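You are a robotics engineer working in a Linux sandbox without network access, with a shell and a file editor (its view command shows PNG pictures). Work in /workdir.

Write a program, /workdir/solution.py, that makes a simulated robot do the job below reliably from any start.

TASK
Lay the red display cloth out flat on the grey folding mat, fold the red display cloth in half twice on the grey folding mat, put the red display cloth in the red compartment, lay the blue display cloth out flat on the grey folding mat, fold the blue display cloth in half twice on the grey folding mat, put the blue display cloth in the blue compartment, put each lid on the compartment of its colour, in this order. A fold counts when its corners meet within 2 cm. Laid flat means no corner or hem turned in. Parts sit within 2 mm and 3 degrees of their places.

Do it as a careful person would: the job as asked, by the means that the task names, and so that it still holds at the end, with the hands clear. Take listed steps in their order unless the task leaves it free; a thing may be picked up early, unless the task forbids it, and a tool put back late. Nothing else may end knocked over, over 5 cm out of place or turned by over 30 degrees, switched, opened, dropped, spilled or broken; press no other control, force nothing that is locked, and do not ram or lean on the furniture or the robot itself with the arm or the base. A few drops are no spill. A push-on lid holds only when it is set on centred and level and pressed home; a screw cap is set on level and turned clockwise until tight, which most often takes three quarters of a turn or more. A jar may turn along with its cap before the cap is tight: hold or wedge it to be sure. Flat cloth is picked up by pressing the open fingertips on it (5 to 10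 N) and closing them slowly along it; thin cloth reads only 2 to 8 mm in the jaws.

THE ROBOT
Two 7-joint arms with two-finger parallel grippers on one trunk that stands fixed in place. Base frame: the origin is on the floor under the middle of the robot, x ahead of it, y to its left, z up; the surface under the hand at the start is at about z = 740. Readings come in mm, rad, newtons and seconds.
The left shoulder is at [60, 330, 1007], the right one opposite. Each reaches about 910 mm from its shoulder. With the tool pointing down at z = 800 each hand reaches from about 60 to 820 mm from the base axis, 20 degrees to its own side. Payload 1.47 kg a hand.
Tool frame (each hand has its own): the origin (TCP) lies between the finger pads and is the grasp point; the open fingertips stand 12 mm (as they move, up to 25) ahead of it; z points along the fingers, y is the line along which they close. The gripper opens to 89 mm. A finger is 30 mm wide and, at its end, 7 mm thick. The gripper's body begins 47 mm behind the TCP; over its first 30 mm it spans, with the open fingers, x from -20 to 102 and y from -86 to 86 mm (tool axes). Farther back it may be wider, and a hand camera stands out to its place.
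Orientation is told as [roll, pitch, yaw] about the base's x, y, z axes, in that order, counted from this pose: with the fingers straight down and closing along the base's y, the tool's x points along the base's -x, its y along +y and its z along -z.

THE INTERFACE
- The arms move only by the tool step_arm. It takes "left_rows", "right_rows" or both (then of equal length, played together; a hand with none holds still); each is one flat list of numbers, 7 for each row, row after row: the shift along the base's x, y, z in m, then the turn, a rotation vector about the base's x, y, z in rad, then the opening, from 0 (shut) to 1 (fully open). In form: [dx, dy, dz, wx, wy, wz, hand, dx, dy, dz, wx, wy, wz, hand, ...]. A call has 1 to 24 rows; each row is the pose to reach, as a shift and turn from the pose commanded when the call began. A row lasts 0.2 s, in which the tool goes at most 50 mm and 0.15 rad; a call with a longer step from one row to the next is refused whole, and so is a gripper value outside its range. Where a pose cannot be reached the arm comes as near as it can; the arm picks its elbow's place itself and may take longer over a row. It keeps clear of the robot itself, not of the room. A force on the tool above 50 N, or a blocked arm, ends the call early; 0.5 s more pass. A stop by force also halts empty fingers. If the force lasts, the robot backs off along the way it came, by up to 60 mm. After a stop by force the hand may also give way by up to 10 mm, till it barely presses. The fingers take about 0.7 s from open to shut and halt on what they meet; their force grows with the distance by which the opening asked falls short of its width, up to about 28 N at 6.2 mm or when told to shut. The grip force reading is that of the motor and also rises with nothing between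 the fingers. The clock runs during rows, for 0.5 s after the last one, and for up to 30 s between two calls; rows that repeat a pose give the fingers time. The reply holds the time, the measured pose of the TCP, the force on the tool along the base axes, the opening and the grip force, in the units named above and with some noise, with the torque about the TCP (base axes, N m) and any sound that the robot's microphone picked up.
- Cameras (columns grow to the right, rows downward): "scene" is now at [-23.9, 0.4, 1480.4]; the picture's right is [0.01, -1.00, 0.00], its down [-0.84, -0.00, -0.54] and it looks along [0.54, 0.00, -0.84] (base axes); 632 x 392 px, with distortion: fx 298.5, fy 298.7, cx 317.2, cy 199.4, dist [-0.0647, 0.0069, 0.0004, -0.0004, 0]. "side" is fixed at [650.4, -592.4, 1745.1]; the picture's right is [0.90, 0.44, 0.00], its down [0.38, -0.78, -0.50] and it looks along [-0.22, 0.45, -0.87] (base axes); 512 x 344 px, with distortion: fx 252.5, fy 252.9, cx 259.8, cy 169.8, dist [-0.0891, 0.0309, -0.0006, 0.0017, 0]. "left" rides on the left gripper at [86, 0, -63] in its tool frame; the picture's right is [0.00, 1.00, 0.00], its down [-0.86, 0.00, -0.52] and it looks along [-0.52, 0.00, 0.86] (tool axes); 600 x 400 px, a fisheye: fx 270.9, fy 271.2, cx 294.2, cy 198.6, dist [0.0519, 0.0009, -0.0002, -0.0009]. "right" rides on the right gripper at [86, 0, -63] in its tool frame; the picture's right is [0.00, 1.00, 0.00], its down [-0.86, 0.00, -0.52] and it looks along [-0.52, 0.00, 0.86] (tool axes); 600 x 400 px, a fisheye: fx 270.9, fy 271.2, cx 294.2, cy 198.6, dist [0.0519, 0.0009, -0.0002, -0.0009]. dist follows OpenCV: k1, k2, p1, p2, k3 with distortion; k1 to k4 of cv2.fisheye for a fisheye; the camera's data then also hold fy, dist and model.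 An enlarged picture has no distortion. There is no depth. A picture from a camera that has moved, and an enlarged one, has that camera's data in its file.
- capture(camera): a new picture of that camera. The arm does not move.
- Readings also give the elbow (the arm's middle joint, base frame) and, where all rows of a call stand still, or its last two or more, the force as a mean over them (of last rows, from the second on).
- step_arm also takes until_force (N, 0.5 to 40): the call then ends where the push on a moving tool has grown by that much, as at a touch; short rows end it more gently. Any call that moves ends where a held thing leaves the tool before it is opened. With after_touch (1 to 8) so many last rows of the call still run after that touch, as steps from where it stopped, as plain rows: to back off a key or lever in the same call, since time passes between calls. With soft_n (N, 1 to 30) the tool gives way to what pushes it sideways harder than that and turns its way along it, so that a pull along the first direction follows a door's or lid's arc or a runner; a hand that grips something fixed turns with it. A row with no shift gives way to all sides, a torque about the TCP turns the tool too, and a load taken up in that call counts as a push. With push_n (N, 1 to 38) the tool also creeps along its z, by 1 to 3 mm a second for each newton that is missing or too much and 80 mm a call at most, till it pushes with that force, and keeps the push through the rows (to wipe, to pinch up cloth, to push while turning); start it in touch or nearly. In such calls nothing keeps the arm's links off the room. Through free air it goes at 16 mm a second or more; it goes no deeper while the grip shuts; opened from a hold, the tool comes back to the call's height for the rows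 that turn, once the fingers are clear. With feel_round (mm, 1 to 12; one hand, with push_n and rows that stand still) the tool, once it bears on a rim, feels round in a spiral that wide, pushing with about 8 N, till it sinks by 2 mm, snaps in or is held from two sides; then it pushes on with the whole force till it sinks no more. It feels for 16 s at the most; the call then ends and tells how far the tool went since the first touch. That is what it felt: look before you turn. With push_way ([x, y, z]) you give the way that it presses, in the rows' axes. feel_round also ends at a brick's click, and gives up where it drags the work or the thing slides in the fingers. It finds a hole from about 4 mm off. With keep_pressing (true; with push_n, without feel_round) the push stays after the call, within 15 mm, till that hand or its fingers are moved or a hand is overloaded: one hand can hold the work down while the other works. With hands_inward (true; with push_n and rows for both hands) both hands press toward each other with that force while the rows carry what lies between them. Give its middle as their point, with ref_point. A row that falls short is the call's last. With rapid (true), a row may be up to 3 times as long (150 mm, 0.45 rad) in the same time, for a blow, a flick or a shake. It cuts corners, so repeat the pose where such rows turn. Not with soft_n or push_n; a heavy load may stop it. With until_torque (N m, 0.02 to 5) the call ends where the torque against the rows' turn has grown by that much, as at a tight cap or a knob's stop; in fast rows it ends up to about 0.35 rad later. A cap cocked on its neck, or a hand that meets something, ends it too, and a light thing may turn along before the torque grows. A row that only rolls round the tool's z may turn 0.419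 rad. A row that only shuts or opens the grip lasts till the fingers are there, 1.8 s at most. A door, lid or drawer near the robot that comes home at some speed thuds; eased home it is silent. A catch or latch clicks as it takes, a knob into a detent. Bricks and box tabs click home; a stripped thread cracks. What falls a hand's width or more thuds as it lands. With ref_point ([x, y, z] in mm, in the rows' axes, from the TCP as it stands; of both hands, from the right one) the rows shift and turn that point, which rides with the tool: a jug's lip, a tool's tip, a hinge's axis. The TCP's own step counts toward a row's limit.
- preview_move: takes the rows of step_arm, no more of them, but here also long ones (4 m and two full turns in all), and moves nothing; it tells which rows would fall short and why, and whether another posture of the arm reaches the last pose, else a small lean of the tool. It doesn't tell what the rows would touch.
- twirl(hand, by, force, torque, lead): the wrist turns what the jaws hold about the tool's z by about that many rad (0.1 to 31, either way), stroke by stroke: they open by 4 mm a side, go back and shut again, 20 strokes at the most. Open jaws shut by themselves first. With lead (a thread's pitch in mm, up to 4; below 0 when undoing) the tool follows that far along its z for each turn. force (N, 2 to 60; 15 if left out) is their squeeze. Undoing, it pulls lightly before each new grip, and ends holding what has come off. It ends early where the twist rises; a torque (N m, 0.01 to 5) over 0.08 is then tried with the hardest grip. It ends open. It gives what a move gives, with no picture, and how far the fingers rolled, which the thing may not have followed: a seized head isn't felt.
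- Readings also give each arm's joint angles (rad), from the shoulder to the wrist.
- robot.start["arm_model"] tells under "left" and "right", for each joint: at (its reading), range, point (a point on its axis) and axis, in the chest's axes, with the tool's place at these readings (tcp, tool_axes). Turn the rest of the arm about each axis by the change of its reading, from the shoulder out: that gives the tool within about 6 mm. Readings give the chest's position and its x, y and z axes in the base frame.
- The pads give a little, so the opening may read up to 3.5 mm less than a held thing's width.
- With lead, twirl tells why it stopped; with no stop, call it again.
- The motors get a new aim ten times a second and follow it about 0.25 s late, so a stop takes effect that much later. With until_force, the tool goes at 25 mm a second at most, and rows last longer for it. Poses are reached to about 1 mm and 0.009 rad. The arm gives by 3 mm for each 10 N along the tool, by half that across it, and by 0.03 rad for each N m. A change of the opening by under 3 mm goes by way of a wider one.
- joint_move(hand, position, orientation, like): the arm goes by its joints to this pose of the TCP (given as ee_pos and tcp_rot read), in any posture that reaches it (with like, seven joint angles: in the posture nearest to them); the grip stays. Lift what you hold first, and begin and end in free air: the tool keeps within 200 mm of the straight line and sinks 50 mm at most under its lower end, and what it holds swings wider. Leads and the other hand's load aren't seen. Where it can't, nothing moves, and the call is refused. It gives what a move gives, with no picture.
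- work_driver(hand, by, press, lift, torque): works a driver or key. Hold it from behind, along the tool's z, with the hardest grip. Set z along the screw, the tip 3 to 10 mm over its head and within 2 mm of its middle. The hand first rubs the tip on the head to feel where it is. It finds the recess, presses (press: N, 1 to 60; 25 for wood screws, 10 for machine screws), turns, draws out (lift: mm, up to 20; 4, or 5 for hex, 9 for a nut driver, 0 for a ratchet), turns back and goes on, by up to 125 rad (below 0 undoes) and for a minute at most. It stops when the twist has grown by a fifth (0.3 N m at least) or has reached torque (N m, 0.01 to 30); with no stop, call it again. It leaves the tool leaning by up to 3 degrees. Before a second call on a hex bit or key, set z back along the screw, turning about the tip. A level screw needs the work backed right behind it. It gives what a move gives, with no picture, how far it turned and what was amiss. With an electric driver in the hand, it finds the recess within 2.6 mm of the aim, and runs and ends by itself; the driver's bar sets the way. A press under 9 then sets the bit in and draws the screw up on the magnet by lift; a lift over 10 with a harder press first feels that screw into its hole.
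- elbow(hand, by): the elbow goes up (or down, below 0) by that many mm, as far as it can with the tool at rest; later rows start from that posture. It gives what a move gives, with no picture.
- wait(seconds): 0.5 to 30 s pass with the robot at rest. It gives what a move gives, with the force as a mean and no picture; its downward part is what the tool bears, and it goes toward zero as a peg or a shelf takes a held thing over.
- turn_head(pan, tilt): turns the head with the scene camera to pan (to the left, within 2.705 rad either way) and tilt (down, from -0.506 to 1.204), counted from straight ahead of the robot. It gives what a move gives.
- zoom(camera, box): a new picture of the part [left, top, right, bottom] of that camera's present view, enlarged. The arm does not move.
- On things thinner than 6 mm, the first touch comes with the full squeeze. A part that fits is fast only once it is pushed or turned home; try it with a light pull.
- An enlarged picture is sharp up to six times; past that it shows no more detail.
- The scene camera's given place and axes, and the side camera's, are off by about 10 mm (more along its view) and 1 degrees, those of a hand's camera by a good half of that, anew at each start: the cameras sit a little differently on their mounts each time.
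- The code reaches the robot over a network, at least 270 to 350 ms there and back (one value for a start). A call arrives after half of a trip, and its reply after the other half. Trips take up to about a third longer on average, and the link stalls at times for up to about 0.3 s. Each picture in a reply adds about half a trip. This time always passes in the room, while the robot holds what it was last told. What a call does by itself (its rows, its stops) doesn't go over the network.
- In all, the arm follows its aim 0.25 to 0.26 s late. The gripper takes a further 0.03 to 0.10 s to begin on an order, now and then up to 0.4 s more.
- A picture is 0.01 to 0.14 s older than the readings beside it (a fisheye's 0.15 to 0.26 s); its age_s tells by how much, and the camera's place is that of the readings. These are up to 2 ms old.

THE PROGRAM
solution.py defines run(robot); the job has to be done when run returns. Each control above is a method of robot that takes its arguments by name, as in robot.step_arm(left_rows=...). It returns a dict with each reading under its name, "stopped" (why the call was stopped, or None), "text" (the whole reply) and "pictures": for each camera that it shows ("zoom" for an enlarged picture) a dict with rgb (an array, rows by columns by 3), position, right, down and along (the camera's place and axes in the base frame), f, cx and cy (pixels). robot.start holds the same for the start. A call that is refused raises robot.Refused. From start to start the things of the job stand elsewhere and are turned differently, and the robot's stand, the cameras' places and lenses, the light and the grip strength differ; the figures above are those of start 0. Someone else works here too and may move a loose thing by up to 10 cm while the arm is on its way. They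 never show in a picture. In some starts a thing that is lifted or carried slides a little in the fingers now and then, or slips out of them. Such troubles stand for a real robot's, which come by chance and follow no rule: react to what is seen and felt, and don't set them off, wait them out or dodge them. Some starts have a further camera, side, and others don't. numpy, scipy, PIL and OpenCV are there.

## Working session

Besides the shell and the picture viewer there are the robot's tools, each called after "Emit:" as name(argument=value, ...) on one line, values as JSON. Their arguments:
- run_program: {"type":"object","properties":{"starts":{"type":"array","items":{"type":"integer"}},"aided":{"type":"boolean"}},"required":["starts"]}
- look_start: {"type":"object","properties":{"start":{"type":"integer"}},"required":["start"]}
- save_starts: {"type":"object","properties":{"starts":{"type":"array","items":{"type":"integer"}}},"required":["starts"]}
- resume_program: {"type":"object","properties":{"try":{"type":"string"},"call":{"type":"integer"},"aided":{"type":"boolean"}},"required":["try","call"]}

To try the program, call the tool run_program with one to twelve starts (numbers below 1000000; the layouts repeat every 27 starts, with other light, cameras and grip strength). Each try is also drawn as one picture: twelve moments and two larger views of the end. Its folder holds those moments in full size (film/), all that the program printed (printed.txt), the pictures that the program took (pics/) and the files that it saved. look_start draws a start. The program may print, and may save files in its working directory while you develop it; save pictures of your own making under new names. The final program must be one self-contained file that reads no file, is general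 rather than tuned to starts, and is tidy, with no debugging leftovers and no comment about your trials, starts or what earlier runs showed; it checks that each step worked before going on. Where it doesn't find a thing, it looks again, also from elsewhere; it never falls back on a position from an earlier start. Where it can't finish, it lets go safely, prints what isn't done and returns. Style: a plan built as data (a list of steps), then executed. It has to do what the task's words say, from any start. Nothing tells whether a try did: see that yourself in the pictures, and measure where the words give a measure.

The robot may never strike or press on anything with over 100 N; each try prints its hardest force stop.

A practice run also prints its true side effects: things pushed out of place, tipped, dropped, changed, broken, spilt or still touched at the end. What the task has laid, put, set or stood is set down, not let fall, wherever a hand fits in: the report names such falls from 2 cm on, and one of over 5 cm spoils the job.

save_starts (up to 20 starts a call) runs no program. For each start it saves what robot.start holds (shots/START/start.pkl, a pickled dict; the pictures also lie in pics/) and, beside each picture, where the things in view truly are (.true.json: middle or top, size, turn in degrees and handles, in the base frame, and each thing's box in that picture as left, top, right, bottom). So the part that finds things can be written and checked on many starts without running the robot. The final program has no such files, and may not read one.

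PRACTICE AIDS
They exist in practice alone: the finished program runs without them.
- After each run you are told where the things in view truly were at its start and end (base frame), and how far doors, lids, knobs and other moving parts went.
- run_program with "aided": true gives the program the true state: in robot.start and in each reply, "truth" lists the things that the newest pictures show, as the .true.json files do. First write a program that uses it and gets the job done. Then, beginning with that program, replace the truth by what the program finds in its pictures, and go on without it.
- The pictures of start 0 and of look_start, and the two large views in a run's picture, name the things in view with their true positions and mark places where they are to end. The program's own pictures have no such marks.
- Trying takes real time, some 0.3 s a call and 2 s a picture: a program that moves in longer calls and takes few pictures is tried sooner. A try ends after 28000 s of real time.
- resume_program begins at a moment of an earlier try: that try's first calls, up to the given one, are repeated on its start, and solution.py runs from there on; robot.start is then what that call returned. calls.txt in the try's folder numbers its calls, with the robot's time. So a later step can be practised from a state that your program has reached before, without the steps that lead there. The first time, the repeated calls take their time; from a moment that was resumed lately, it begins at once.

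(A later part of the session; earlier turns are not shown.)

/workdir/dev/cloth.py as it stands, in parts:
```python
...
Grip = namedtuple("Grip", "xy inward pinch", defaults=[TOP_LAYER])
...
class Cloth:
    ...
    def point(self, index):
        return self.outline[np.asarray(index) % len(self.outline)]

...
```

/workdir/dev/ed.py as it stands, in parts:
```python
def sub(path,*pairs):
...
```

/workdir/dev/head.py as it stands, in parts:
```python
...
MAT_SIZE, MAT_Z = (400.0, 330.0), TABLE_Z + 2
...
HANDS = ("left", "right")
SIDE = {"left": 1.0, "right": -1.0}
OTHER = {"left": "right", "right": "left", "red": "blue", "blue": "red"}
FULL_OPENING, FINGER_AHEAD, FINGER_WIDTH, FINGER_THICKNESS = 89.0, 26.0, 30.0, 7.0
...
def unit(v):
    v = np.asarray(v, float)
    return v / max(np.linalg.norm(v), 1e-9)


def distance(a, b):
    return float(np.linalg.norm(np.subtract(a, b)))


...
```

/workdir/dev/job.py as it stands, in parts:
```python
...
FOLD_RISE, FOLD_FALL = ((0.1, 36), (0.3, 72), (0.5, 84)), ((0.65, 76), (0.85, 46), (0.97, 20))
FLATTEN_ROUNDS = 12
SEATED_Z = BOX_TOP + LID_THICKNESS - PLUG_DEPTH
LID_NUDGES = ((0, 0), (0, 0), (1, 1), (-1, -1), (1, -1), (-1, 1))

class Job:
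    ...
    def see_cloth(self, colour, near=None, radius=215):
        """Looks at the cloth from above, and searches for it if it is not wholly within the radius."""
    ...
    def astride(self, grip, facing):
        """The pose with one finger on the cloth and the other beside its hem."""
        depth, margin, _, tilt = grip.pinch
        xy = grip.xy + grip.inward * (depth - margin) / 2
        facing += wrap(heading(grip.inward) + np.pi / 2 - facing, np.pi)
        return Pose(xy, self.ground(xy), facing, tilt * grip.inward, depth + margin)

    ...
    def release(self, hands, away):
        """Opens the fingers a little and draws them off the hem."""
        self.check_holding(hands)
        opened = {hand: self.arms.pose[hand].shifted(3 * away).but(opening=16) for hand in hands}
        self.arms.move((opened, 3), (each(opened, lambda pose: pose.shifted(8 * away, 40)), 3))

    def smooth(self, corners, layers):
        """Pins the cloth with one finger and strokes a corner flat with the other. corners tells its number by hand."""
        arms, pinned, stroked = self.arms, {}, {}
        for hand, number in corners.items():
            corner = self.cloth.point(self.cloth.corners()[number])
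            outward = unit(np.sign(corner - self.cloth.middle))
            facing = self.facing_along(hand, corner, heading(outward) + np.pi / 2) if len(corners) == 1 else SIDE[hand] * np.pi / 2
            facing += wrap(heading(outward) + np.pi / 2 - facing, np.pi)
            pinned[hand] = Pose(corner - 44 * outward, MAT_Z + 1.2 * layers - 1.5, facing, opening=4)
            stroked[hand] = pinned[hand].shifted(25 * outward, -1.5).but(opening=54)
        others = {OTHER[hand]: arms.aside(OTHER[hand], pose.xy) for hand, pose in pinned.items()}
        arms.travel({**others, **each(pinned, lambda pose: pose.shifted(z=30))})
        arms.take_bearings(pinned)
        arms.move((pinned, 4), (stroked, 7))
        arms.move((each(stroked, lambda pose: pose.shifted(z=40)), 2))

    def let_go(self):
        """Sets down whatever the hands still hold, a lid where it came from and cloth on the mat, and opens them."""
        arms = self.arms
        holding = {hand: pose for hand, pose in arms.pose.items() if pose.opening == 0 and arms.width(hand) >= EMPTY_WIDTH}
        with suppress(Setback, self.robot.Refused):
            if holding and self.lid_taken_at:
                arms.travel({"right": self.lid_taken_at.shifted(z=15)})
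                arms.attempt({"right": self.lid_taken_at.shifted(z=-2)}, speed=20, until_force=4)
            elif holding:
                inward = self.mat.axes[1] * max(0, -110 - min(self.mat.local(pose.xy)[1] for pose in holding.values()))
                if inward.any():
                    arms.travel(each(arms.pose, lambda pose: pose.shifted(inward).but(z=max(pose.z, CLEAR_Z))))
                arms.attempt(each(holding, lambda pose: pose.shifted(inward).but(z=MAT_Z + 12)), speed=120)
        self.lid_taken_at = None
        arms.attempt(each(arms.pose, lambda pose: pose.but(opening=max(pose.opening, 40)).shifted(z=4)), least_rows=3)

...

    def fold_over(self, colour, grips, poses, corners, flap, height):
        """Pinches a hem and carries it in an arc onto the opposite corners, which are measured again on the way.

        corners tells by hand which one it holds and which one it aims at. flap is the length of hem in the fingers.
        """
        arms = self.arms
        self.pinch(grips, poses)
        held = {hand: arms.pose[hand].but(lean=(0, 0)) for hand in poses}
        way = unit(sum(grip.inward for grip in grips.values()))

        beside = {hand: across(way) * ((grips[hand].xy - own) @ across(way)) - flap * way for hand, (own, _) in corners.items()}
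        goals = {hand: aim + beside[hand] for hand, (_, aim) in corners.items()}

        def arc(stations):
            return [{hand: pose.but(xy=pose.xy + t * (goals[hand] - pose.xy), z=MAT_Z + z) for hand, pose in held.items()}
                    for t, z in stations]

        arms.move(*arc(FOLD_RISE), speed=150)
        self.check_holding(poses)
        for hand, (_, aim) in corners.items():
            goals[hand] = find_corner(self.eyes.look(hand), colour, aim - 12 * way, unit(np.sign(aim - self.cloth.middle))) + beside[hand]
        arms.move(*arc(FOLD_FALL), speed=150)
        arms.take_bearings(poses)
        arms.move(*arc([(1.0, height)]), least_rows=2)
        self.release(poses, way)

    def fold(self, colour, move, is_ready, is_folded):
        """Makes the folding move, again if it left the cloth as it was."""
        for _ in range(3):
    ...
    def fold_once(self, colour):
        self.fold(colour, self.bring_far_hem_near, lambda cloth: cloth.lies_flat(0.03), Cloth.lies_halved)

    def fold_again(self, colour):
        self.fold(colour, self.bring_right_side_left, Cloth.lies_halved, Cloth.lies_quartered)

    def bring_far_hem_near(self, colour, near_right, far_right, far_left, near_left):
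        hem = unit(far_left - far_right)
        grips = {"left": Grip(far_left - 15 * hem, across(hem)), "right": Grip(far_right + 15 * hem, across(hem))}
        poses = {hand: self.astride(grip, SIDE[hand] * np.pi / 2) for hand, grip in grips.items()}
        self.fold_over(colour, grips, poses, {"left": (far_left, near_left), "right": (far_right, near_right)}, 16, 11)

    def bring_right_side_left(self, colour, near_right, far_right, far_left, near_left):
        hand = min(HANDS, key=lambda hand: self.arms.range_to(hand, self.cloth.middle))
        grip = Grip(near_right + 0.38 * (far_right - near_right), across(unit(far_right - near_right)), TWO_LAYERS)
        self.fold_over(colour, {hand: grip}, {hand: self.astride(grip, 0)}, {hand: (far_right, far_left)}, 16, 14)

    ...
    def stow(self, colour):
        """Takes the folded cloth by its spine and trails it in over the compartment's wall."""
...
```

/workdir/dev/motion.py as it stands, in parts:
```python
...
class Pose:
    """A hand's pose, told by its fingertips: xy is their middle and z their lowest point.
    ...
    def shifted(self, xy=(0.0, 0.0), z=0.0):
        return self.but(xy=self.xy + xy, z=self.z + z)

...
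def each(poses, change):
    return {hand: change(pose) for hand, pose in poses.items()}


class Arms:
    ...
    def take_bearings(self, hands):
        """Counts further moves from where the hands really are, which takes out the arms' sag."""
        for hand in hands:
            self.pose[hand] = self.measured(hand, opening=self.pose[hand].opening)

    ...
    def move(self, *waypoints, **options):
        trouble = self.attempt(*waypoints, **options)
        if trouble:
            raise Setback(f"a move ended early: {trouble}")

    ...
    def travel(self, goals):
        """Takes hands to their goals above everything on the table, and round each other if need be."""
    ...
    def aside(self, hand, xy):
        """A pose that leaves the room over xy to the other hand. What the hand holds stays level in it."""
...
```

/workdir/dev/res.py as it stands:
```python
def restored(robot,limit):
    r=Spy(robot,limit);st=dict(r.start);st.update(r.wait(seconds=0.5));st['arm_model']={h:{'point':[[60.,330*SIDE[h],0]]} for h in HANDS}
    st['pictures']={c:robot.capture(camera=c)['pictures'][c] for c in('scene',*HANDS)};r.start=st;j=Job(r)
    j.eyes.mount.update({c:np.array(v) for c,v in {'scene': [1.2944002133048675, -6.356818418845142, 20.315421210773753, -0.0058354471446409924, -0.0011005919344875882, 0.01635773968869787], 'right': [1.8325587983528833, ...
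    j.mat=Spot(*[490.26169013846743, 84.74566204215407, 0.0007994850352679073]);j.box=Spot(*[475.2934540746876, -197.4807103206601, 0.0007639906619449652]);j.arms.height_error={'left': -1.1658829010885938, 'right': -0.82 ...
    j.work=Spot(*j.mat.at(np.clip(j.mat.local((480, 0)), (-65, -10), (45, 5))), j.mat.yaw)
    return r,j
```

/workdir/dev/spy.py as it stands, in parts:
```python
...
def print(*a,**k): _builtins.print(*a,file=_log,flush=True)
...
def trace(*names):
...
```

```bash
cd /workdir; cat dev/cloth.py dev/plan.py; cat dev/spy.py dev/exp5.py dev/exp6.py; cat build.sh dev/show.sh; cat dev/mkres.py
```

```text
# ---------------------------------------------------------------- reading a cloth's shape

# A pinch begins with one finger depth mm in on the cloth and the other margin mm beside it, the first one higher by
# tilt. They meet at the outer finger (meet 0), which draws the top layer along, or at the inner one (meet 1).
Pinch = namedtuple("Pinch", "depth margin meet tilt")
TOP_LAYER, TWO_LAYERS, FOUR_LAYERS = Pinch(24, 6, 0.0, 0.05), Pinch(24, 6, 0.6, 0.11), Pinch(20, 7, 1.0, 0.17)
Grip = namedtuple("Grip", "xy inward pinch", defaults=[TOP_LAYER])
Tip = namedtuple("Tip", "index xy angle bluntness")


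class Cloth:
    """A cloth as seen from above: its outline, anticlockwise with a point for every mm, and the tips on it."""

    def __init__(self, outline):
        points = gaussian_filter1d(outline, 1.2, axis=0, mode="wrap")
        area = cv2.contourArea(points.astype(np.float32), True)
        points = np.vstack([points, points[:1]])[::1 if area > 0 else -1]
        along = np.r_[0, np.cumsum(np.linalg.norm(np.diff(points, axis=0), axis=1))]
        self.outline = np.stack([np.interp(np.arange(along[-1]), along, values) for values in points.T], axis=1)
        self.spread = abs(area) / CLOTH_SIDE ** 2
        self.middle = self.outline.mean(axis=0)
        coarse, fine = self.angles(0, 14), self.angles(0, 5)
        wide = self.angles(5, 30)
        indices = np.flatnonzero((coarse == minimum_filter1d(coarse, 25, mode="wrap")) & (coarse < 150))
        self.tips = [Tip(k, self.outline[k], wide[k], fine[k]) for k in indices]

    def point(self, index):
        return self.outline[np.asarray(index) % len(self.outline)]

    def angles(self, near, far):
        """The inner angle, in degrees, between the stretches of outline on either side of each point."""
        k = np.arange(len(self.outline))
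        ahead, behind = ((self.point(k + way * far) - self.point(k + way * near)) @ [1, 1j] for way in (1, -1))
        return np.degrees(np.angle(behind * ahead.conj()) + 0.6) % 360 - np.degrees(0.6)

    def bulges(self, first, length):
        """How far the outline stands out of, and falls back from, the chord over a stretch of it."""
        points = self.point(first + np.sign(length) * np.arange(abs(length) + 1))
        inward = (points - points[0]) @ across(unit(points[-1] - points[0])) * np.sign(length)
        return -inward.min(), inward.max()

    def straight_run(self, tip, way):
        return next((run for run in range(20, 260, 4) if max(self.bulges(tip.index + 3 * way, way * run)) > 4), 260)

    def grip(self, tip, way, along=15):
        """A grip on the hem, so far from the tip along the outline (way is 1 or -1)."""
        k = tip.index + way * int(along)
        return Grip(self.point(k), way * across(unit(self.point(k + 16 * way) - self.point(k - 10 * way))))

    def corners(self):
        """The four outermost points: near right, far right, far left, near left."""
        yaw = wrap(enclosing(self.outline)[0].yaw, np.pi / 2)
        return [int(np.argmax(self.outline @ towards(yaw + np.pi / 4 * k))) for k in (-3, -1, 1, 3)]

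    def sides(self):
        """The lengths of the right, far, left and near side."""
        corners = self.point(self.corners())
        return np.linalg.norm(np.roll(corners, -1, axis=0) - corners, axis=1)

    def lies_flat(self, slack=0.0):
        corners = self.point(self.corners())
        diagonals = np.linalg.norm(corners[:2] - corners[2:], axis=1)
        return (self.spread > 0.96 - slack and self.sides().min() > (0.94 - slack) * CLOTH_SIDE
                and diagonals.min() > (1.34 - slack) * CLOTH_SIDE)

    def lies_halved(self):
        return 0.43 < self.spread < 0.57 and (np.abs(self.sides() - [123, 251, 123, 251]) < 16).all()

    def lies_quartered(self):
        return 0.2 < self.spread < 0.31 and (np.abs(self.sides() - 124) < 18).all()

    def hem_pairs(self, let_go):
        """Pairs of grips at what may be the two ends of one hem, the likeliest first."""
        options = []
        for a, b in permutations(self.tips, 2):
            length, span = (b.index - a.index) % len(self.outline), distance(a.xy, b.xy)
            if not 0.74 * CLOTH_SIDE < span < 1.04 * CLOTH_SIDE or length > 1.3 * CLOTH_SIDE:
                continue
            out, back = self.bulges(a.index, length)
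            doubt = max(0, 0.96 * CLOTH_SIDE - span) / 25 + max(0, span - CLOTH_SIDE) / 5 + max(0, out - 6) / 10 + max(0, back - 8) / 20
            for tip in (a, b):
                doubt += max(0, tip.angle - 96) / 10 + max(0, 82 - tip.angle) / 40 + max(0, tip.bluntness - 125) / 25
                doubt += 0.4 * any(distance(tip.xy, xy) < 35 for xy in let_go)
            if doubt < 3:
                options.append((doubt, (self.grip(a, 1), self.grip(b, -1))))
        return [grips for _, grips in sorted(options, key=lambda option: option[0])]

    def head_and_tail_pairs(self, let_go):
        """Grips for a cloth that was dragged out by one point. Its tail is a free corner; stretched between the head
        and the hem beside that corner, the cloth keeps just one fold, which leaves a whole hem uncovered."""
        tail = max(self.tips, key=lambda tip: distance(tip.xy, let_go[0]))
        head = max(self.tips, key=lambda tip: distance(tip.xy, tail.xy))
        length = distance(head.xy, tail.xy)
        if length < 1.08 * CLOTH_SIDE:
            return []
        shorter, (run, way) = sorted((self.straight_run(tail, way), way) for way in (1, -1))
        free = length > 1.27 * CLOTH_SIDE and 72 < tail.angle < 110 and shorter[0] > 50 and run > 70
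        along = min(run - 35, 55) if free else 15
        return [(self.grip(head, side, 18), self.grip(tail, way, along)) for side in (-way, way)]

    def single_grips(self, let_go):
        """Grips at the tips, those most like a free corner first."""
        def doubt(tip):
            return (max(tip.angle, 70) + tip.bluntness - 0.3 * distance(tip.xy, self.middle)
                    + 80 * any(distance(tip.xy, xy) < 45 for xy in let_go))

        return [(self.grip(tip, max((1, -1), key=lambda way: self.straight_run(tip, way)), 17),)
                for tip in sorted(self.tips, key=doubt)]


# ---------------------------------------------------------------- the plan

# back tells how many steps to go back when the cloth has come unfolded.
Step = namedtuple("Step", "words action arguments tries back")

PLAN = [
    Step("find the mat and the box", Job.survey, (), 3, 0),
    *(step for colour in COLOURS for step in (
        Step(f"lay the {colour} cloth out flat on the mat", Job.lay_flat, (colour,), 4, 0),
        Step(f"fold the {colour} cloth in half", Job.fold_once, (colour,), 6, 1),
        Step(f"fold the {colour} cloth in half again", Job.fold_again, (colour,), 6, 2),
        Step(f"put the {colour} cloth in the {colour} compartment", Job.stow, (colour,), 6, 3))),
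    *(Step(f"put the {colour} lid on the {colour} compartment", Job.put_lid, (colour,), 6, 0) for colour in COLOURS),
]


def run(robot):
    job, done, setbacks = Job(robot), 0, Counter()
    while done < len(PLAN) and setbacks[done] < PLAN[done].tries:
        step = PLAN[done]
        try:
            step.action(job, *step.arguments)
            print(f"Done: {step.words}.")
            done += 1
        except (Setback, robot.Refused) as setback:
            print(f"Could not {step.words}: {setback}.")
            job.let_go()
            setbacks[done] += 1
            if isinstance(setback, Unfolded) and setbacks[done] < step.tries:
                done -= step.back
    job.withdraw()
    for step in PLAN[done:]:
        print(f"Not done: {step.words}.")

# ---------------- development harness ----------------
import time as _time, pickle as _pickle, os as _os, traceback as _tb, sys as _sys
cv2.setNumThreads(1);np.set_printoptions(precision=2,suppress=True,linewidth=200)
import signal as _signal, threading as _threading, builtins as _builtins
class Watchdog(BaseException): pass
def _alarm(*a): raise Watchdog()
_log=open('log.txt','w')
def print(*a,**k): _builtins.print(*a,file=_log,flush=True)
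class Spy:
    def __init__(s,robot,limit=900):
        _signal.signal(_signal.SIGALRM,_alarm);_signal.alarm(limit)
        t=_threading.Timer(limit+90,lambda:_os._exit(3));t.daemon=True;t.start()
        s._r=robot;s.start=robot.start;s.Refused=robot.Refused;s.n=0;s.truth={};s.t0=_time.time();s.last=robot.start;s._truth(robot.start);s.job=None
        try: s.id=int(_os.getcwd().split('start')[-1].split('_')[0])
        except Exception: s.id=0
    def _truth(s,o):
        t=o.get('truth',[])
        if isinstance(t,dict): t=t['things']
        for x in t: s.truth[x['name']]=x
        return t
    def __getattr__(s,name):
        def f(**k):
            try: o=getattr(s._r,name)(**k);s.n+=1
            except s.Refused as e: print('   REFUSED',name,e);raise
            opts={a:(round(b,2) if isinstance(b,float) else b) for a,b in k.items() if not a.endswith('_rows') and a not in('box','position','orientation','like')}
            fr=_sys._getframe(1);who=[]
            while fr and len(who)<2:
                if isinstance(fr.f_locals.get('self'),Job) and not fr.f_code.co_name.startswith(('<','_')): who.append(fr.f_code.co_name)
                fr=fr.f_back
            who='<'.join(who)
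            line='#%d %s %s%s r%.0f t%s'%(s.n,who,'' if name=='step_arm' else name,list(opts.values()) or '',_time.time()-s.t0,o.get('time_s',''))
            if 'left_ee_pos' in o:
                s.last=o
                for h in('left','right'):
                    if h+'_rows' in k or k.get('hand')==h:
                        line+=' | %s n%d %s F%s w%.1f g%.0f j%.1f,%.1f,%.1f,%.1f'%(h[0].upper(),len(k.get(h+'_rows',[]))//7,o[h+'_ee_pos'],[round(x) for x in o[h+'_ft_force']],o[h+'_grip_width'],o[h+'_grasp_force'],o[h+'_joint angles'][2],*o[h+'_joint angles'][4:])
                ex=[l for l in o['text'].split('\n') if not l.startswith(('left_','right_','chest','head','time_s','left joints','right joints'))]
                if ex: line+=' !! '+' / '.join(ex)
            print(line.replace(', ',','))
            if o.get('pictures'):
                tr=s._truth(o)
                for c,p in o['pictures'].items():
                    cam=k.get('camera','scene');j=s.job
                    cv2.imwrite('p%03d.png'%s.n,p['rgb'][:,:,::-1],[cv2.IMWRITE_PNG_COMPRESSION,1])
                    _pickle.dump(dict(pic={a:b for a,b in p.items() if a!='rgb'},cam=cam,who=who,truth=tr,mount=j and j.eyes.mount[cam],gains=j and j.eyes.gains[cam],mat=j and j.mat and j.mat.numbers(),box=j and j.box and j.box.numbers(),
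                                      reading={a:b for a,b in s.last.items() if a not in('pictures','truth','text')}),open('p%03d.pkl'%s.n,'wb'))
            return o
        return f
def _after(cls,name,fn):
    old=getattr(cls,name)
    def _new(self,*a,**k):
        r=old(self,*a,**k)
        try: fn(self,r,*a)
        except Exception: print(_tb.format_exc())
        return r
    setattr(cls,name,_new)
_looks=[]
def _save(): _pickle.dump(_looks,open('looks.pkl','wb'))
def _cl(self,c,colour,*a):
    t=self.robot.truth.get(colour+' display cloth',{});_looks.append(dict(n=self.robot.n,colour=colour,outline=c.outline,truth=t,grips={}));_save()
    print('   CLOTH',colour,'spread %.2f'%c.spread,'sides',c.sides().round(),'flat',c.lies_flat(),'TRUE',t.get('lies_open'),t.get('top_z'),np.array(t.get('own_corners',[]),int).tolist())
_after(Job,'see_cloth',_cl)
_old_pinch=Job.pinch
def _pinch(self,grips,poses,*a,**k):
    if _looks: _looks[-1]['grips']={h:tuple(g[:2]) for h,g in grips.items()};_save()
    try: return _old_pinch(self,grips,poses,*a,**k)
    finally:
        if _looks: _looks[-1]['widths']={h:self.arms.width(h) for h in grips};_save()
Job.pinch=_pinch
def _rel(self,name,key,spot):
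    t=self.robot.truth.get(name)
    return (spot.xy.round(1),round(np.degrees(spot.yaw),1)) if not t else ('err',(spot.xy-t[key][:2]).round(1),round(np.degrees(wrap(spot.yaw-np.radians(t['yaw']),np.pi/2)),1))
_after(Eyes,'calibrate',lambda self,r,*a:print('   CAL',*_rel(self,'grey folding mat','top',r[0]),np.round(r[1],2),{c:(m*[1,1,1,1e3,1e3,1e3]).round(1).tolist() for c,m in self.mount.items()}))
_after(Job,'survey',lambda self,r,*a:print('   HEIGHT',self.arms.height_error))
_after(Job,'see_box',lambda self,r,*a:print('   BOX',*_rel(self,'cloth box','centre',self.box)))
_after(Job,'see_lid',lambda self,r,c,*a:print('   LID',*_rel(self,c+' box lid','centre',r)))
def _lf(self,r,*a):
    t=_spy[0].truth.get(self.colour+' box lid')
    if _sys._getframe(2).f_code.co_name!='find_lid': print('   LIDFIT',r.middle.round(1),'tilt %.1f seen %.2f'%(np.degrees(r.tilt),r.seen),t and ('err',(r.middle-t['centre']+[0,0,4]).round(1),round(float(np.degrees(wrap(r.yaw-np.radians(t['yaw']),np.pi/2))),1),t['tilt']))
_spy=[]
_after(Lid,'fit',_lf)
_after(Job,'__init__',lambda self,r,robot:_spy.append(robot))
_after(Block,'fit',lambda self,r,v,s,*a:_sys._getframe(2).f_code.co_name in('box_stands','see_box') and print('   BOXFIT',(r[0].numbers()-s.numbers()).round(2),round(r[1],2)))
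_after(Job,'__init__',lambda self,r,robot:setattr(robot,'job',self))
_old_fc=find_corner
def find_corner(view,colour,near,outward):
    p=_old_fc(view,colour,near,outward);t=_spy[0].truth.get(colour+' display cloth',{})
    print('   CORNER',near.round(),p.round(),'TRUE',np.array(t.get('own_corners',[]),int).tolist());return p
def trace(*names):
    def after(self,res,*a):
        fr=_sys._getframe(1)
        while fr and fr.f_code.co_name not in names: fr=fr.f_back
        if not fr: return
        r=self.robot;h=min(HANDS,key=lambda h:self.pose[h].z);o=r._r.zoom(camera=h,box=[184,140,404,360]);r._truth(o);r.k=vars(r).get('k',0)+1
        cv2.imwrite('t%03d.png'%r.k,o['pictures']['zoom']['rgb'][:,:,::-1])
        print('   TRACE%d'%r.k,fr.f_code.co_name[:4],*('%s%d,%d,%d w%.1f'%(h[0],*m.xy,m.z-MAT_Z,m.opening) for h in HANDS for m in[self.measured(h)] if m.z<930),'|',*('%d,%d,%d'%(x,y,z-MAT_Z) for x,y,z in r.truth[(_looks[-1]['colour'])+' display cloth']['own_corners']))
    _after(Arms,'play',after)
_run=run
VARS={'B':Pinch(24,6,0.,.08),'O':Pinch(34,6,1.,.06),'M':Pinch(34,6,.6,.06),'S':Pinch(24,6,1.,.08)}
def run(robot):
    r=Spy(robot,900);count=[r.id]
    def pick(self,*a):
        global TWO_LAYERS
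        count[0]+=1;v=list(VARS)[count[0]%len(VARS)];TWO_LAYERS=VARS[v];_looks[-1]['variant']=v;print('   VARIANT',v)
    _after(Job,'fold_once',pick)
    def peek(self,res,grips,poses):
        for h,g in grips.items():
            if g.pinch!=TOP_LAYER: r.zoom(camera=h,box=[174,130,414,370]);_looks[-1].setdefault('peek',{})[h]=r.n
    _after(Job,'pinch',peek)
    _after(Job,'stow',lambda self,res,c:print('   STOWED',r.truth.get(c+' display cloth')))
    PLAN[:]=[s._replace(action=getattr(Job,s.action.__name__)) for s in PLAN]
    try: _run(r)
    except BaseException: print(_tb.format_exc())
trace('fold_over','stow')
def run(robot):
    r,j=restored(robot,700);a=j.arms;see=lambda:j.see_cloth('red',j.cloth.middle)
    try:
        c=j.see_cloth('red',j.work.xy);Grip.__new__.__defaults__=(Pinch(17,6,0,.06),)
        for k in range(2):
            j.pinch(*j.first_to_suit(sorted(j.cloth.hem_pairs([]),key=lambda g:-g[0].xy[0]-g[1].xy[0])));j.spread_out();see()
        j.fold_once('red');j.fold_again('red');j.stow('red')
    except BaseException: print(_tb.format_exc())
#!/bin/bash
cd /workdir; cat dev/head.py dev/motion.py dev/vision.py dev/cloth.py dev/job.py dev/plan.py "$@" > solution.py; python3 -m py_compile solution.py && python3 -m pyflakes solution.py 2>/dev/null
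#!/bin/bash
d=${1:-$(ls -d runs/* | tail -1)}; date; python3 dev/folds.py $d
grep -E 'CLOTH|TRACE|STOWED|Error|Setback|Trying|TEST|!!' $d/log.txt | sed -E 's/ j[0-9.,-]+//g; s/ r[0-9]+ t[0-9.]+//; s/, /,/g; s/ flat \w+//; s/\. /,/g' | cut -c1-160
python3 dev/m.py 10 192 $d/t*.png; cp pics/m.png pics/m2.png; PACK=1 FIT=1 python3 dev/looks.py 320 6 $d
python3 -c "
import cv2,numpy as np
cv2.imwrite('pics/m.png',np.vstack([cv2.imread('pics/m.png'),cv2.imread('pics/m2.png')]))"
# mkres.py rundir call -> dev/res.py : restores calibration for a resumed try
import sys,pickle,glob,re,numpy as np
d,call=sys.argv[1],int(sys.argv[2]);M={};G={}
for f in sorted(glob.glob(d+'/p*.pkl')):
    o=pickle.load(open(f,'rb'))
    if o['mat'] is None: continue
    M[o['cam']]=o['mount'].tolist();G[o['cam']]=o['gains'].tolist();mat=o['mat'].tolist()
    if int(f[-7:-4])<=call and o['box'] is not None: box=o['box'].tolist()
H=eval(re.search(r'HEIGHT (.*)',open(d+'/log.txt').read())[1])
open('/workdir/dev/res.py','w').write(f'''
def restored(robot,limit):
    r=Spy(robot,limit);st=dict(r.start);st.update(r.wait(seconds=0.5));st['arm_model']={{h:{{'point':[[60.,330*SIDE[h],0]]}} for h in HANDS}}
    st['pictures']={{c:robot.capture(camera=c)['pictures'][c] for c in('scene',*HANDS)}};r.start=st;j=Job(r)
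    j.eyes.mount.update({{c:np.array(v) for c,v in {M}.items()}});j.eyes.gains.update({{c:np.array(v) for c,v in {G}.items()}})
    j.mat=Spot(*{mat});j.box=Spot(*{box});j.arms.height_error={H};j.arms.take_bearings(HANDS)
    j.work=Spot(*j.mat.at(np.clip(j.mat.local((480, 0)), (-65, -10), (45, 5))), j.mat.yaw)
    return r,j
''')
```

```bash
cd /workdir; cat dev/vision.py; cat dev/folds.py dev/mock.py
```

```text
# ---------------------------------------------------------------- seeing

class Spot:
    """A place on the table with a direction."""

    def __init__(self, x, y, yaw):
        self.xy, self.yaw = np.array([x, y], float), float(yaw)
        self.axes = np.array([towards(yaw), across(towards(yaw))])

    def at(self, local):
        return self.xy + np.asarray(local, float) @ self.axes

    def local(self, xy):
        return (xy - self.xy) @ self.axes.T

    def numbers(self):
        return np.array([*self.xy, self.yaw])


def ring(xy, radius, z=TABLE_Z):
    return np.array([[*(xy + radius * towards(angle)), z] for angle in np.arange(12) * np.pi / 6])


def lifted(xy, z):
    xy = np.asarray(xy, float)
    return np.concatenate([xy, np.broadcast_to(z, xy.shape[:-1])[..., None]], axis=-1)


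class View:
    """A picture with its camera. mount corrects the camera's place (a shift and a turn), gains its colour cast."""

    def __init__(self, picture, mount=np.zeros(6), gains=np.ones(3)):
        self.picture, self.gains = picture, gains
        axes = np.array([picture["right"], picture["down"], picture["along"]])
        self.position = picture["position"] + mount[:3] @ axes
        self.axes = Rotation.from_rotvec(mount[3:]).as_matrix() @ axes
        self.focal = np.array([picture["f"], picture.get("fy", picture["f"])])
        self.centre = np.array([picture["cx"], picture["cy"]])
        self.fisheye = picture.get("model") == "fisheye"
        self.distortion = np.array(picture.get("dist", np.zeros(5)), float)

    def pixels(self, points):
        seen = (points - self.position) @ self.axes.T
        flat = seen[..., :2] / np.maximum(seen[..., 2:], 1.0)
        radius = np.linalg.norm(flat, axis=-1, keepdims=True) + 1e-9
        if self.fisheye:
            angle = np.arctan(radius)
            bent = flat / radius * angle * np.polyval([*self.distortion[::-1], 1], angle ** 2)
        else:
            k1, k2, p1, p2, k3 = self.distortion
            square = np.minimum(radius, 1.6) ** 2
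            bent = flat * (np.polyval([k3, k2, k1, 1], square) + 2 * flat @ [[p2], [p1]]) + square * [p2, p1]
        return bent * self.focal + self.centre

    def colours(self, points):
        """The colours seen at a grid of points; black outside the picture."""
        pixels = np.clip(self.pixels(points), -9, 9999).astype(np.float32)
        return Colours(cv2.remap(self.picture["rgb"].astype(np.float32), pixels, None, cv2.INTER_LINEAR) * self.gains)

    def relative_to(self, middle, turn):
        """The same view, told in the frame of a thing that stands at the middle with that turn."""
        view = copy(self)
        view.position, view.axes = turn.inv().apply(self.position - middle), turn.inv().apply(self.axes)
        return view

    def rays(self, points):
        return (points - self.position) @ self.axes.T

    def hits(self, rays, z):
        """Where rays given in the camera's axes meet the level z."""
        ways = rays @ self.axes
        return self.position[:2] + ways[:, :2] * ((z - self.position[2]) / ways[:, 2])[:, None]


class Colours:
    """Colour ratios, which hardly depend on the light, and the materials they stand for."""

    def __init__(self, rgb):
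        red, green, blue = np.moveaxis(np.log(rgb + 4), -1, 0)
        self.rgb = rgb
        self.lit = rgb.max(axis=-1) > 28
        self.greenness = green - (red + blue) / 2
        self.warmth = red - green
        self.tint = {"red": red - green, "blue": blue - red}
        self.shows = {"red": self.lit & (red - green > 0.36) & (blue - green > -0.08),
                      "blue": self.lit & (blue - red > 0.32) & (blue - green > 0.16)}
        self.wood = self.lit & (red - green > -0.06) & (blue - green < -0.05) & (red - blue > 0.06)
        self.table = self.lit & (self.greenness > 0.07) & (red - green < -0.02) & (blue - green < 0.0)
        self.grey = self.lit & ~self.table & (np.abs(red - green) < 0.17) & (np.abs(blue - green) < 0.17)


class TopView:
    """A view redrawn from straight above, true to scale at the level z."""

    def __init__(self, view, middle, half, z, grain):
        steps = np.arange(-half, half, grain)
        self.grain = grain
        self.xy = np.stack(np.meshgrid(middle[0] + steps, middle[1] + steps), axis=-1)
        self.colours = view.colours(lifted(self.xy, z))

    def disc(self, radius):
        return cv2.getStructuringElement(cv2.MORPH_ELLIPSE, (2 * max(round(radius / self.grain), 1) + 1,) * 2)

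    def patches(self, colour, least_area=4000):
        """The patches of a colour, each as its outline and the mask of a band round it."""
        mask = cv2.medianBlur(self.colours.shows[colour].astype(np.uint8), 3)
        for contour in cv2.findContours(mask, cv2.RETR_EXTERNAL, cv2.CHAIN_APPROX_NONE)[0]:
            if cv2.contourArea(contour) * self.grain ** 2 >= least_area:
                filled = cv2.drawContours(np.zeros_like(mask), [contour], 0, 1, cv2.FILLED)
                band = cv2.dilate(filled, self.disc(10)) > cv2.dilate(filled, self.disc(3))
                yield self.xy[contour[::-1, 0, 1], contour[::-1, 0, 0]], band


def enclosing(outline):
    """The smallest rectangle round the points: its spot and its sides."""
    middle, sides, degrees = cv2.minAreaRect(outline.astype(np.float32))
    return Spot(*middle, np.radians(degrees)), np.array(sides)


class Edges:
    """Points measured on the outline of an upright block that is expected at a spot."""

    def __init__(self, view, spot, block, reach):
        self.view = view
        offsets = np.linspace(-reach - 3, reach + 3, int(4 * reach) + 13)
        found, self.tried = [], 0
        for normal, out, places in block.sides():
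            z = block.foot if spot.local(view.position[:2]) @ normal > out else block.top
            grid = ((places[:, None] + np.arange(-4, 5))[..., None, None] * across(normal)
                    + (out + offsets)[:, None] * normal)
            colours = view.colours(lifted(spot.at(grid), z).reshape(-1, len(offsets), 3))
            profiles = block.outward_rise(colours).reshape(grid.shape[:3]).mean(axis=1)
            slopes = gaussian_filter1d(profiles, 2.5, axis=1, order=1, mode="nearest")
            lit = colours.lit.reshape(grid.shape[:3]).all(axis=1)
            self.tried += len(places)
            for place, profile, slope, visible in zip(places, profiles, slopes, lit):
                k = 6 + np.argmax(slope[6:-6])
                bend = 2 * slope[k] - slope[k - 1] - slope[k + 1]
                if visible[k - 6:k + 7].all() and profile[k + 6] - profile[k - 6] > block.contrast and bend > 0:
                    offset = offsets[k] + 0.25 * np.clip((slope[k + 1] - slope[k - 1]) / bend, -2, 2)
                    point = lifted(spot.at(place * across(normal) + (out + offset) * normal), z)
                    found.append([*view.rays(point), z, *normal, out])
        found = np.reshape(found, (-1, 7))
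        self.rays, self.z, self.normals, self.distances = found[:, :3], found[:, 3], found[:, 4:6], found[:, 6]

    def misses(self, spot, view=None):
        """How far outside the outline each point lies if the block stands at the spot."""
        points = spot.local((view or self.view).hits(self.rays, self.z))
        return (points * self.normals).sum(axis=1) - self.distances


class Block:
    """An upright rectangular thing, and the colour measure that rises on crossing its outline outward."""

    def __init__(self, size, foot, top, outward_rise, contrast):
        self.size, self.foot, self.top = np.array(size, float), foot, top
        self.outward_rise, self.contrast = outward_rise, contrast

    def sides(self):
        for normal in np.array([[1.0, 0], [0, 1], [-1, 0], [0, -1]]):
            half = abs(across(normal) @ self.size) / 2 - 12
            yield normal, abs(normal @ self.size) / 2, np.linspace(-half, half, int(half / 5))

    def fit(self, view, spot, reaches=(20, 8, 3)):
        """The spot that suits the view best, and the share of the outline that is seen there."""
        for reach in reaches:
            edges = Edges(view, spot, self, reach)
            if len(edges.z) < 12:
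                return spot, 0.0
            first = np.array([*spot.numbers(), 0.0])
            best = least_squares(lambda v: np.r_[edges.misses(Spot(*v[:3])) - v[3], (v - first) * [.01, .01, 1, .5]],
                                 first, loss="cauchy", f_scale=reach / 5, x_scale=[1, 1, 0.01, 1]).x
            spot = Spot(*best[:3])
        return spot, np.sum(np.abs(edges.misses(spot) - np.clip(best[3], -1.5, 1.5)) < 1.5) / edges.tried


MAT = Block(MAT_SIZE, MAT_Z, MAT_Z, lambda colours: colours.greenness.clip(-0.05, 0.25), 0.04)
BOX = Block(BOX_SIZE, TABLE_Z, BOX_TOP, lambda colours: -colours.warmth.clip(-0.25, 0.3), 0.08)


def lid_inlay(colour):
    return Block((INLAY_SIDE, INLAY_SIDE), 0, 0, lambda colours: -colours.tint[colour], 0.3)


def find_mat(view):
    """The grey rectangle that has green table all round it."""
    top = TopView(view, (600, 0), 700, MAT_Z, 5)
    table = top.colours.table.astype(np.float32)
    grey = top.colours.grey.astype(np.float32)
    cells = np.stack(np.meshgrid(*[np.arange(-300, 301, top.grain)] * 2), axis=-1)
    options = []
    for yaw in np.radians(np.arange(-42, 43, 6)):
        beyond = (np.abs(Spot(0, 0, yaw).local(cells)) - MAT.size / 2).max(axis=-1)
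        inside, border = ((beyond > -40) & (beyond < 0)).astype(np.float32), ((beyond > 0) & (beyond < 25)).astype(np.float32)
        score = cv2.filter2D(grey, -1, inside / inside.sum()) * cv2.filter2D(table, -1, border / border.sum())
        options.append((score.max(), *top.xy.reshape(-1, 2)[score.argmax()], yaw))
    spot, seen = MAT.fit(view, Spot(*max(options)[1:]), (25, 12))
    return spot if max(options)[0] > 0.3 else None


def framed_squares(top, colour):
    """The spots of the patches that have wood round them: lids and compartments."""
    for outline, band in top.patches(colour):
        spot, sides = enclosing(outline)
        if top.colours.wood[band].mean() > 0.35 and 70 < sides.min() and sides.max() < 230:
            yield spot


def find_box(view, near):
    top = TopView(view, near, 520, BOX_FLOOR + 15, 2)
    options = []
    for red, blue in product(*(framed_squares(top, colour) for colour in COLOURS)):
        if abs(np.linalg.norm(blue.xy - red.xy) - BOX_SIZE[0] / 2) < 40:
            options.append(BOX.fit(view, Spot(*(red.xy + blue.xy) / 2, heading(blue.xy - red.xy)), (28, 14, 7, 3)))
    return max(options, key=lambda option: option[1], default=(None, 0.0))


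class Lid:
    """A lid in space: the middle of its top and its turn."""

    def __init__(self, colour, middle, turn, seen=0.0):
        self.colour, self.middle, self.turn, self.seen = colour, middle, turn, seen
        self.xy, self.z, self.yaw = middle[:2], middle[2], heading(turn.apply([1, 0, 0]))
        self.tilt = np.arccos(min(turn.apply([0, 0, 1])[2], 1.0))

    @staticmethod
    def level(colour, spot, z):
        return Lid(colour, lifted(spot.xy, z), Rotation.from_euler("z", spot.yaw))

    def moved(self, shift, turn):
        return Lid(self.colour, self.middle + shift, turn * self.turn, self.seen)

    def fit(self, view, reaches=(12, 7, 4, 3)):
        """The lid as the view shows it, going by the edge of its coloured inlay."""
        lid, origin = self, Spot(0, 0, 0)

        def misses(change):
            return edges.misses(origin, view.relative_to(lid.middle + change[:3], Rotation.from_rotvec(change[3:]) * lid.turn))

        for reach in reaches:
            edges = Edges(view.relative_to(lid.middle, lid.turn), origin, lid_inlay(self.colour), reach)
            if len(edges.z) < 12:
                return Lid(self.colour, self.middle, self.turn)
            spread = np.repeat([30.0, 0.3], 3)
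            change = least_squares(lambda v: np.r_[misses(v), v / spread], np.zeros(6),
                                   loss="cauchy", f_scale=reach / 5, x_scale=spread, max_nfev=30).x
            seen = np.sum(np.abs(misses(change)) < 1.5) / edges.tried
            lid = Lid(self.colour, lid.middle + change[:3], Rotation.from_rotvec(change[3:]) * lid.turn, seen)
        return lid


def find_lid(view, colour, near, z):
    """The lid of that colour, which is told from a compartment by its knob, or None."""
    lids = []
    for spot in framed_squares(TopView(view, near, 450, z, 2), colour):
        lid = Lid.level(colour, spot, z).fit(view)
        knob = view.colours(ring(lid.xy, 4, lid.z + 10)[None])
        if lid.seen > 0.5 and knob.shows[colour].mean() < 0.5:
            lids.append(lid)
    return max(lids, key=lambda lid: lid.seen, default=None)


def find_cloth(view, colour, near, half, grain):
    """The outline of the patch of that colour nearest to the place that lies on the table and has no wood round it."""
    top = TopView(view, near, half, MAT_Z + 1, grain)
    ground = top.colours.table | top.colours.grey
    outlines = [outline for outline, band in top.patches(colour)
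                if top.colours.wood[band].mean() < 0.3 and ground[band].mean() > 0.45]
    return min(outlines, key=lambda outline: distance(outline.mean(axis=0), near), default=None)


def find_corner(view, colour, near, outward):
    """The point of the cloth close to the place that stands out farthest that way."""
    outlines = [outline for outline, _ in TopView(view, near, 45, MAT_Z + 1, 1).patches(colour, 200)]
    if not outlines:
        raise Setback(f"a corner of the {colour} cloth is not where it was")
    return max(np.vstack(outlines), key=lambda point: point @ outward)


class Eyes:
    """Takes pictures and knows how each camera really sits."""

    def __init__(self, robot, arms):
        self.robot, self.arms = robot, arms
        self.full = dict(robot.start["pictures"])
        self.mount = {camera: np.zeros(6) for camera in self.full}
        self.gains = {camera: np.ones(3) for camera in self.full}

    def look(self, camera, points=None):
        """A new view from the camera, enlarged round the points if any are given."""
        if points is None:
            picture = self.full[camera] = self.robot.capture(camera=camera)["pictures"][camera]
        else:
            picture = self.robot.zoom(camera=camera, box=self.box_round(camera, points))["pictures"]["zoom"]
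        return View(picture, self.mount[camera], self.gains[camera])

    def box_round(self, camera, points):
        picture = dict(self.full[camera])
        if camera in HANDS:
            tcp, turn = self.arms.tool_frame(camera)
            picture.update(zip(("right", "down", "along"), turn.apply(CAMERA_AXES)), position=tcp + turn.apply(CAMERA_AT))
        pixels = View(picture, self.mount[camera]).pixels(points)
        size = np.array(picture["rgb"].shape[1::-1])
        low = np.clip(pixels.min(axis=0), 0, size - 40)
        return [int(number) for number in (*low, *np.clip(pixels.max(axis=0), low + 40, size))]

    def calibrate(self, pictures, mat):
        """Fits the cameras' mounts and the mat's spot to (camera, picture) pairs. Returns the spot and each share seen."""
        cameras = sorted({camera for camera, _ in pictures})
        spread = np.concatenate([np.repeat([6.0, 0.01], 3) * (1 if camera in HANDS else 2) for camera in cameras])
        numbers = np.concatenate([mat.numbers(), *(self.mount[camera] for camera in cameras)])

        def views(numbers):
            mounts = dict(zip(cameras, numbers[3:].reshape(-1, 6)))
            return [View(picture, mounts[camera]) for camera, picture in pictures]

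        def misses(numbers, edges):
            return [seen.misses(Spot(*numbers[:3]), view) for seen, view in zip(edges, views(numbers))]

        for reaches in ((30, 18), (8,), (4,), (3,)):
            edges = [Edges(view, MAT.fit(view, Spot(*numbers[:3]), reaches)[0], MAT, reaches[-1]) for view in views(numbers)]
            numbers = least_squares(lambda v: np.concatenate([*misses(v, edges), 0.5 * v[3:] / spread]), numbers,
                                    loss="soft_l1", f_scale=reaches[-1] / 6, x_scale=np.r_[5, 5, 0.01, spread], max_nfev=40).x
        mat = Spot(*numbers[:3])
        self.mount.update(zip(cameras, numbers[3:].reshape(-1, 6)))
        for (camera, _), view in zip(pictures, views(numbers)):
            grey = np.median(TopView(view, mat.xy, 140, MAT_Z, 5).colours.rgb.reshape(-1, 3), axis=0) + 1
            self.gains[camera] = grey.mean() / grey
        return mat, [np.sum(np.abs(miss) < 1.5) / seen.tried for miss, seen in zip(misses(numbers, edges), edges)]
import pickle,glob,sys,numpy as np,itertools,re
from scipy.spatial.distance import pdist,squareform
for d in sys.argv[1:]:
    try: L=pickle.load(open(d+'/looks.pkl','rb'))
    except: continue
    out=[]
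    for f in sorted(glob.glob(d+'/p*.pkl')):
        o=pickle.load(open(f,'rb'));n=int(f[-7:-4]);l=[x for x in L if x['n']==n]
        if not l: continue
        l=l[0];t=l['truth'];c=np.array(t['own_corners']);D=squareform(pdist(c));who=l.get('who','')
        pair=min((max(D[0,a],D[b,e]),D[0,a],D[b,e]) for a,b,e in((1,2,3),(2,1,3),(3,1,2)))
        if D.max()<60: out.append('%d:Q%.0f/%.0f%s'%(n,D.max(),pdist(c[:,:2]).max(),l.get('variant','')))
        elif pair[0]<45 and .44<t['lies_open']<.58: out.append('%d:H%.0f,%.0f%s'%(n,*pair[1:],l.get('variant','')))
        elif t['lies_open']>.88: out.append('%d:F%.2f'%(n,t['lies_open']))
        else: out.append('.')
    log=open(d+'/log.txt').read()
    for m in re.findall(r"STOWED (\{.*\})",log):
        t=eval(m);c=np.array(t['own_corners']);out.append('| S%.0f/%.0f top%s'%(pdist(c).max(),pdist(c[:,:2]).max(),t.get('top_z')))
    print(d.split('start')[-1],' '.join(out))
import pickle,sys,traceback
exec(''.join(open(f'/workdir/dev/{n}.py').read() for n in('head','motion','vision','cloth','job','plan')))
class Fake:
    class Refused(Exception): pass
    def __init__(s,k):
        s.start=pickle.load(open(f'/workdir/shots/{k}/start.pkl','rb'));s.r=dict(s.start);s.rot={h:Rotation.from_euler('y',np.pi) for h in HANDS};s.rows=0
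    def step_arm(s,**k):
        s.r=dict(s.r,stopped=None,text='')
        for h in HANDS:
            if h+'_rows' in k:
                R=np.reshape(k[h+'_rows'],(-1,7));assert len(R)<=24
                P=np.vstack([np.zeros(7),R]);assert np.linalg.norm(np.diff(P[:,:3],axis=0),axis=1).max()<=.05*(3 if k.get('rapid') else 1)
                row=R[min(1,len(R)-1)] if 'until_force' in k else R[-1]
                if 'until_force' in k: s.r['stopped']='force'
                s.r[h+'_ee_pos']=list(np.add(s.r[h+'_ee_pos'],row[:3]*1e3));s.rot[h]=Rotation.from_rotvec(row[3:6])*s.rot[h]
                s.r[h+'_tcp_rot']=list((s.rot[h]*Rotation.from_euler('y',-np.pi)).as_euler('xyz'));s.r[h+'_grip_width']=max(s.w,row[6]*89)
        s.rows+=len(R);return s.r
    w=2.2
    def joint_move(s,**k): return s.r
    def turn_head(s,**k): return s.r
    def wait(s,**k): return s.r
    def capture(s,camera): return {'pictures':{camera:s.start['pictures'][camera]}}
    def zoom(s,camera,box): return {'pictures':{'zoom':s.start['pictures'][camera]}}
def rect(c,a,b):
    P=c+np.array([[-a,-b],[a,-b],[a,b],[-a,b],[-a,-b]])/2
    return Cloth(np.vstack([np.linspace(p,q,200,endpoint=False) for p,q in zip(P,P[1:])]))
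find_corner=lambda v,c,near,o:near
if __name__=='__main__':
  for m in[(440,86),(490,-64),(640,86),(640,36),(590,-64),(440,-114),(540,-14)]:
    r=Fake(0);j=Job(r);j.mat=Spot(*m,0);j.box=Spot(m[0]-15,m[1]-283,0);j.work=Spot(*j.mat.at(np.clip(j.mat.local((480, 0)), (-65, -10), (45, 5))),0)
    def sc(colour,near=None,radius=215):
        j.view=j.look_down(j.work.xy if near is None else near,radius);j.cloth=nxt;j.cloth_outline[colour]=nxt.outline;return nxt
    j.see_cloth=sc;j.see_box=lambda hand='right':j.look_down(j.box.xy,230,hand,380,j.facing_along(hand,j.box.xy,np.pi/2));j.box_stands=lambda:m[0]>500
    try:
        nxt=rect(j.mat.at((50,150)),120,150);j.pull_aside('blue')
        nxt=rect(j.work.xy,250,250);sc('red');j.pinch(*j.first_to_suit(nxt.hem_pairs([])));j.spread_out();j.lay_flat('red')
        nxt=rect(j.work.xy+(-45,0),124,250);j.fold_once('red')
        nxt=rect(j.work.xy+(-45,62),124,124);j.fold_again('red');j.stow('red');j.stow('blue');j.withdraw();print(m,'ok',r.rows)
    except Exception: print(m,traceback.format_exc()[-500:])
```

```bash
cd /workdir/dev; cat ed.py; cp job.py job_014.py; python3 - <<'E'
from ed import sub
sub('job',('    def smooth(self','    def let_go(self'),'''    def stroke(self, hems, facings, layers):
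        """Pins the cloth with one finger while the other one, just clear of it, strokes the hem out flat."""
        arms = self.arms

        def spread(opening):
            poses = {}
            for hand, hem in hems.items():
                lean = -hem.inward * (1 + 0.5 * layers) / (opening + FINGER_THICKNESS + 2)
                poses[hand] = Pose(hem.xy + hem.inward * (49 - opening / 2), MAT_Z + 1.2 * layers - 2 - opening / 50,
                                   self.astride(hem, facings[hand]).facing, lean, opening)
            return poses

        above = each(spread(4), lambda pose: pose.shifted(z=34))
        if max(distance(pose.xy, arms.pose[hand].xy) for hand, pose in above.items()) < 70:
            arms.move(above, least_rows=3)
        else:
            arms.travel({**{OTHER[hand]: arms.aside(OTHER[hand], pose.xy) for hand, pose in above.items()}, **above})
        arms.take_bearings(hems)
        arms.move((spread(4), 4), spread(12), spread(28), spread(50), each(spread(50), lambda pose: pose.shifted(z=36)), least_rows=2)

    def smooth_corners(self, cloth):
        near_right, far_right, far_left, near_left = cloth.point(cloth.corners())
        for corners in ((far_left, far_right), (near_left, near_right)):
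            hems = {hand: Grip(corner, unit(cloth.middle - corner)) for hand, corner in zip(HANDS, corners)}
            self.stroke(hems, CAMERAS_OUT, 1)

''','FLATTEN_ROUNDS = 12\n','FLATTEN_ROUNDS = 12\nCAMERAS_OUT = {hand: SIDE[hand] * np.pi / 2 for hand in HANDS}\n',
'''        self.release(poses, way)

    def fold(''','''        self.release(poses, way)
        self.stroke({hand: Grip(goal + flap * way, -way) for hand, goal in goals.items()}, each(held, lambda pose: pose.facing), layers)

    def fold(''','corners, flap, height):','corners, flap, layers):','arc([(1.0, height)])','arc([(1.0, 7 + 1.7 * layers)])',
'(far_right, near_right)}, 16, 11)','(far_right, near_right)}, 23, 2)','(far_right, far_left)}, 16, 14)','(far_right, far_left)}, 21, 4)',
'self.astride(grip, SIDE[hand] * np.pi / 2)','self.astride(grip, CAMERAS_OUT[hand])')
E
sed -i "s/j.lay_flat('red')$/j.lay_flat('red');j.smooth_corners(nxt)/" mock.py; cd ..; python3 dev/mock.py
cat > dev/exp6.py <<'E'
trace('fold_over','stow','stroke')
def run(robot):
    r,j=restored(robot,700);a=j.arms;see=lambda:j.see_cloth('red',j.cloth.middle)
    try:
        c=j.see_cloth('red',j.work.xy);j.smooth_corners(c);see()
        j.fold_once('red');j.fold_again('red');j.stow('red')
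    except BaseException: print(_tb.format_exc())
E
./build.sh dev/spy.py dev/res.py dev/exp6.py
```

```text
def sub(path,*pairs):
    path='/workdir/dev/'+path+'.py';s=open(path).read()
    for a,b in zip(pairs[::2],pairs[1::2]):
        if isinstance(a,tuple):
            assert s.count(a[0])==1,(s.count(a[0]),a[0]);i=s.index(a[0]);j=s.index(a[1],i+1) if a[1] else len(s);s=s[:i]+b+s[j:]
        else:
            assert s.count(a)==1,(s.count(a),a);s=s.replace(a,b)
    open(path,'w').write(s)
(440, 86) ok 576
(490, -64) ok 661
(640, 86) ok 528
(640, 36) ok 528
(590, -64) ok 606
(440, -114) ok 664
(540, -14) ok 604
```

Emit:
resume_program(try="010_start4", call=141, aided=true)

```text
start 4: the program ran to its end; ended at 507 s after 83 calls; force stops 0; side effects: none; picture: runs/015_start4/film.png
truly, at the start (base frame, mm): red display cloth middle [428.0, 343.0, 761.0], its own corners [[455.0, 323.0, 741.0], [434.0, 263.0, 758.0], [375.0, 241.0, 744.0], [394.0, 419.0, 742.0]], 24% lying open; grey folding mat top [490.0, 86.0, 742.0], turned -90.0 degrees; red compartment top [387.0, -197.0, 746.0], turned -90.0 degrees; blue display cloth middle [621.0, 428.0, 761.0], its own corners [[603.0, 453.0, 742.0], [625.0, 504.0, 753.0], [720.0, 486.0, 741.0], [545.0, 415.0, 741.0]], 22% lying open; blue compartment top [563.0, -197.0, 746.0], turned -90.0 degrees; red box lid middle [598.0, -419.0, 756.0], turned 156.0 degrees; blue box lid middle [378.0, -419.0, 756.0], turned -90.0 degrees; cloth box middle [475.0, -197.0, 762.0], turned -90.0 degrees
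truly, at the end (base frame, mm): red display cloth middle [393.0, -166.0, 757.0], its own corners [[317.0, -116.0, 755.0], [392.0, -84.0, 795.0], [400.0, -90.0, 803.0], [331.0, -139.0, 748.0]], 30% lying open; grey folding mat top [490.0, 86.0, 742.0], turned -90.0 degrees; red compartment top [387.0, -197.0, 746.0], turned -90.0 degrees; blue display cloth middle [621.0, 428.0, 761.0], its own corners [[603.0, 453.0, 742.0], [625.0, 504.0, 753.0], [720.0, 486.0, 741.0], [545.0, 415.0, 741.0]], 22% lying open; blue compartment top [563.0, -197.0, 746.0], turned -90.0 degrees; red box lid middle [598.0, -419.0, 756.0], turned 156.0 degrees; blue box lid middle [378.0, -419.0, 756.0], turned -90.0 degrees; cloth box middle [475.0, -197.0, 762.0], turned -90.0 degrees
```

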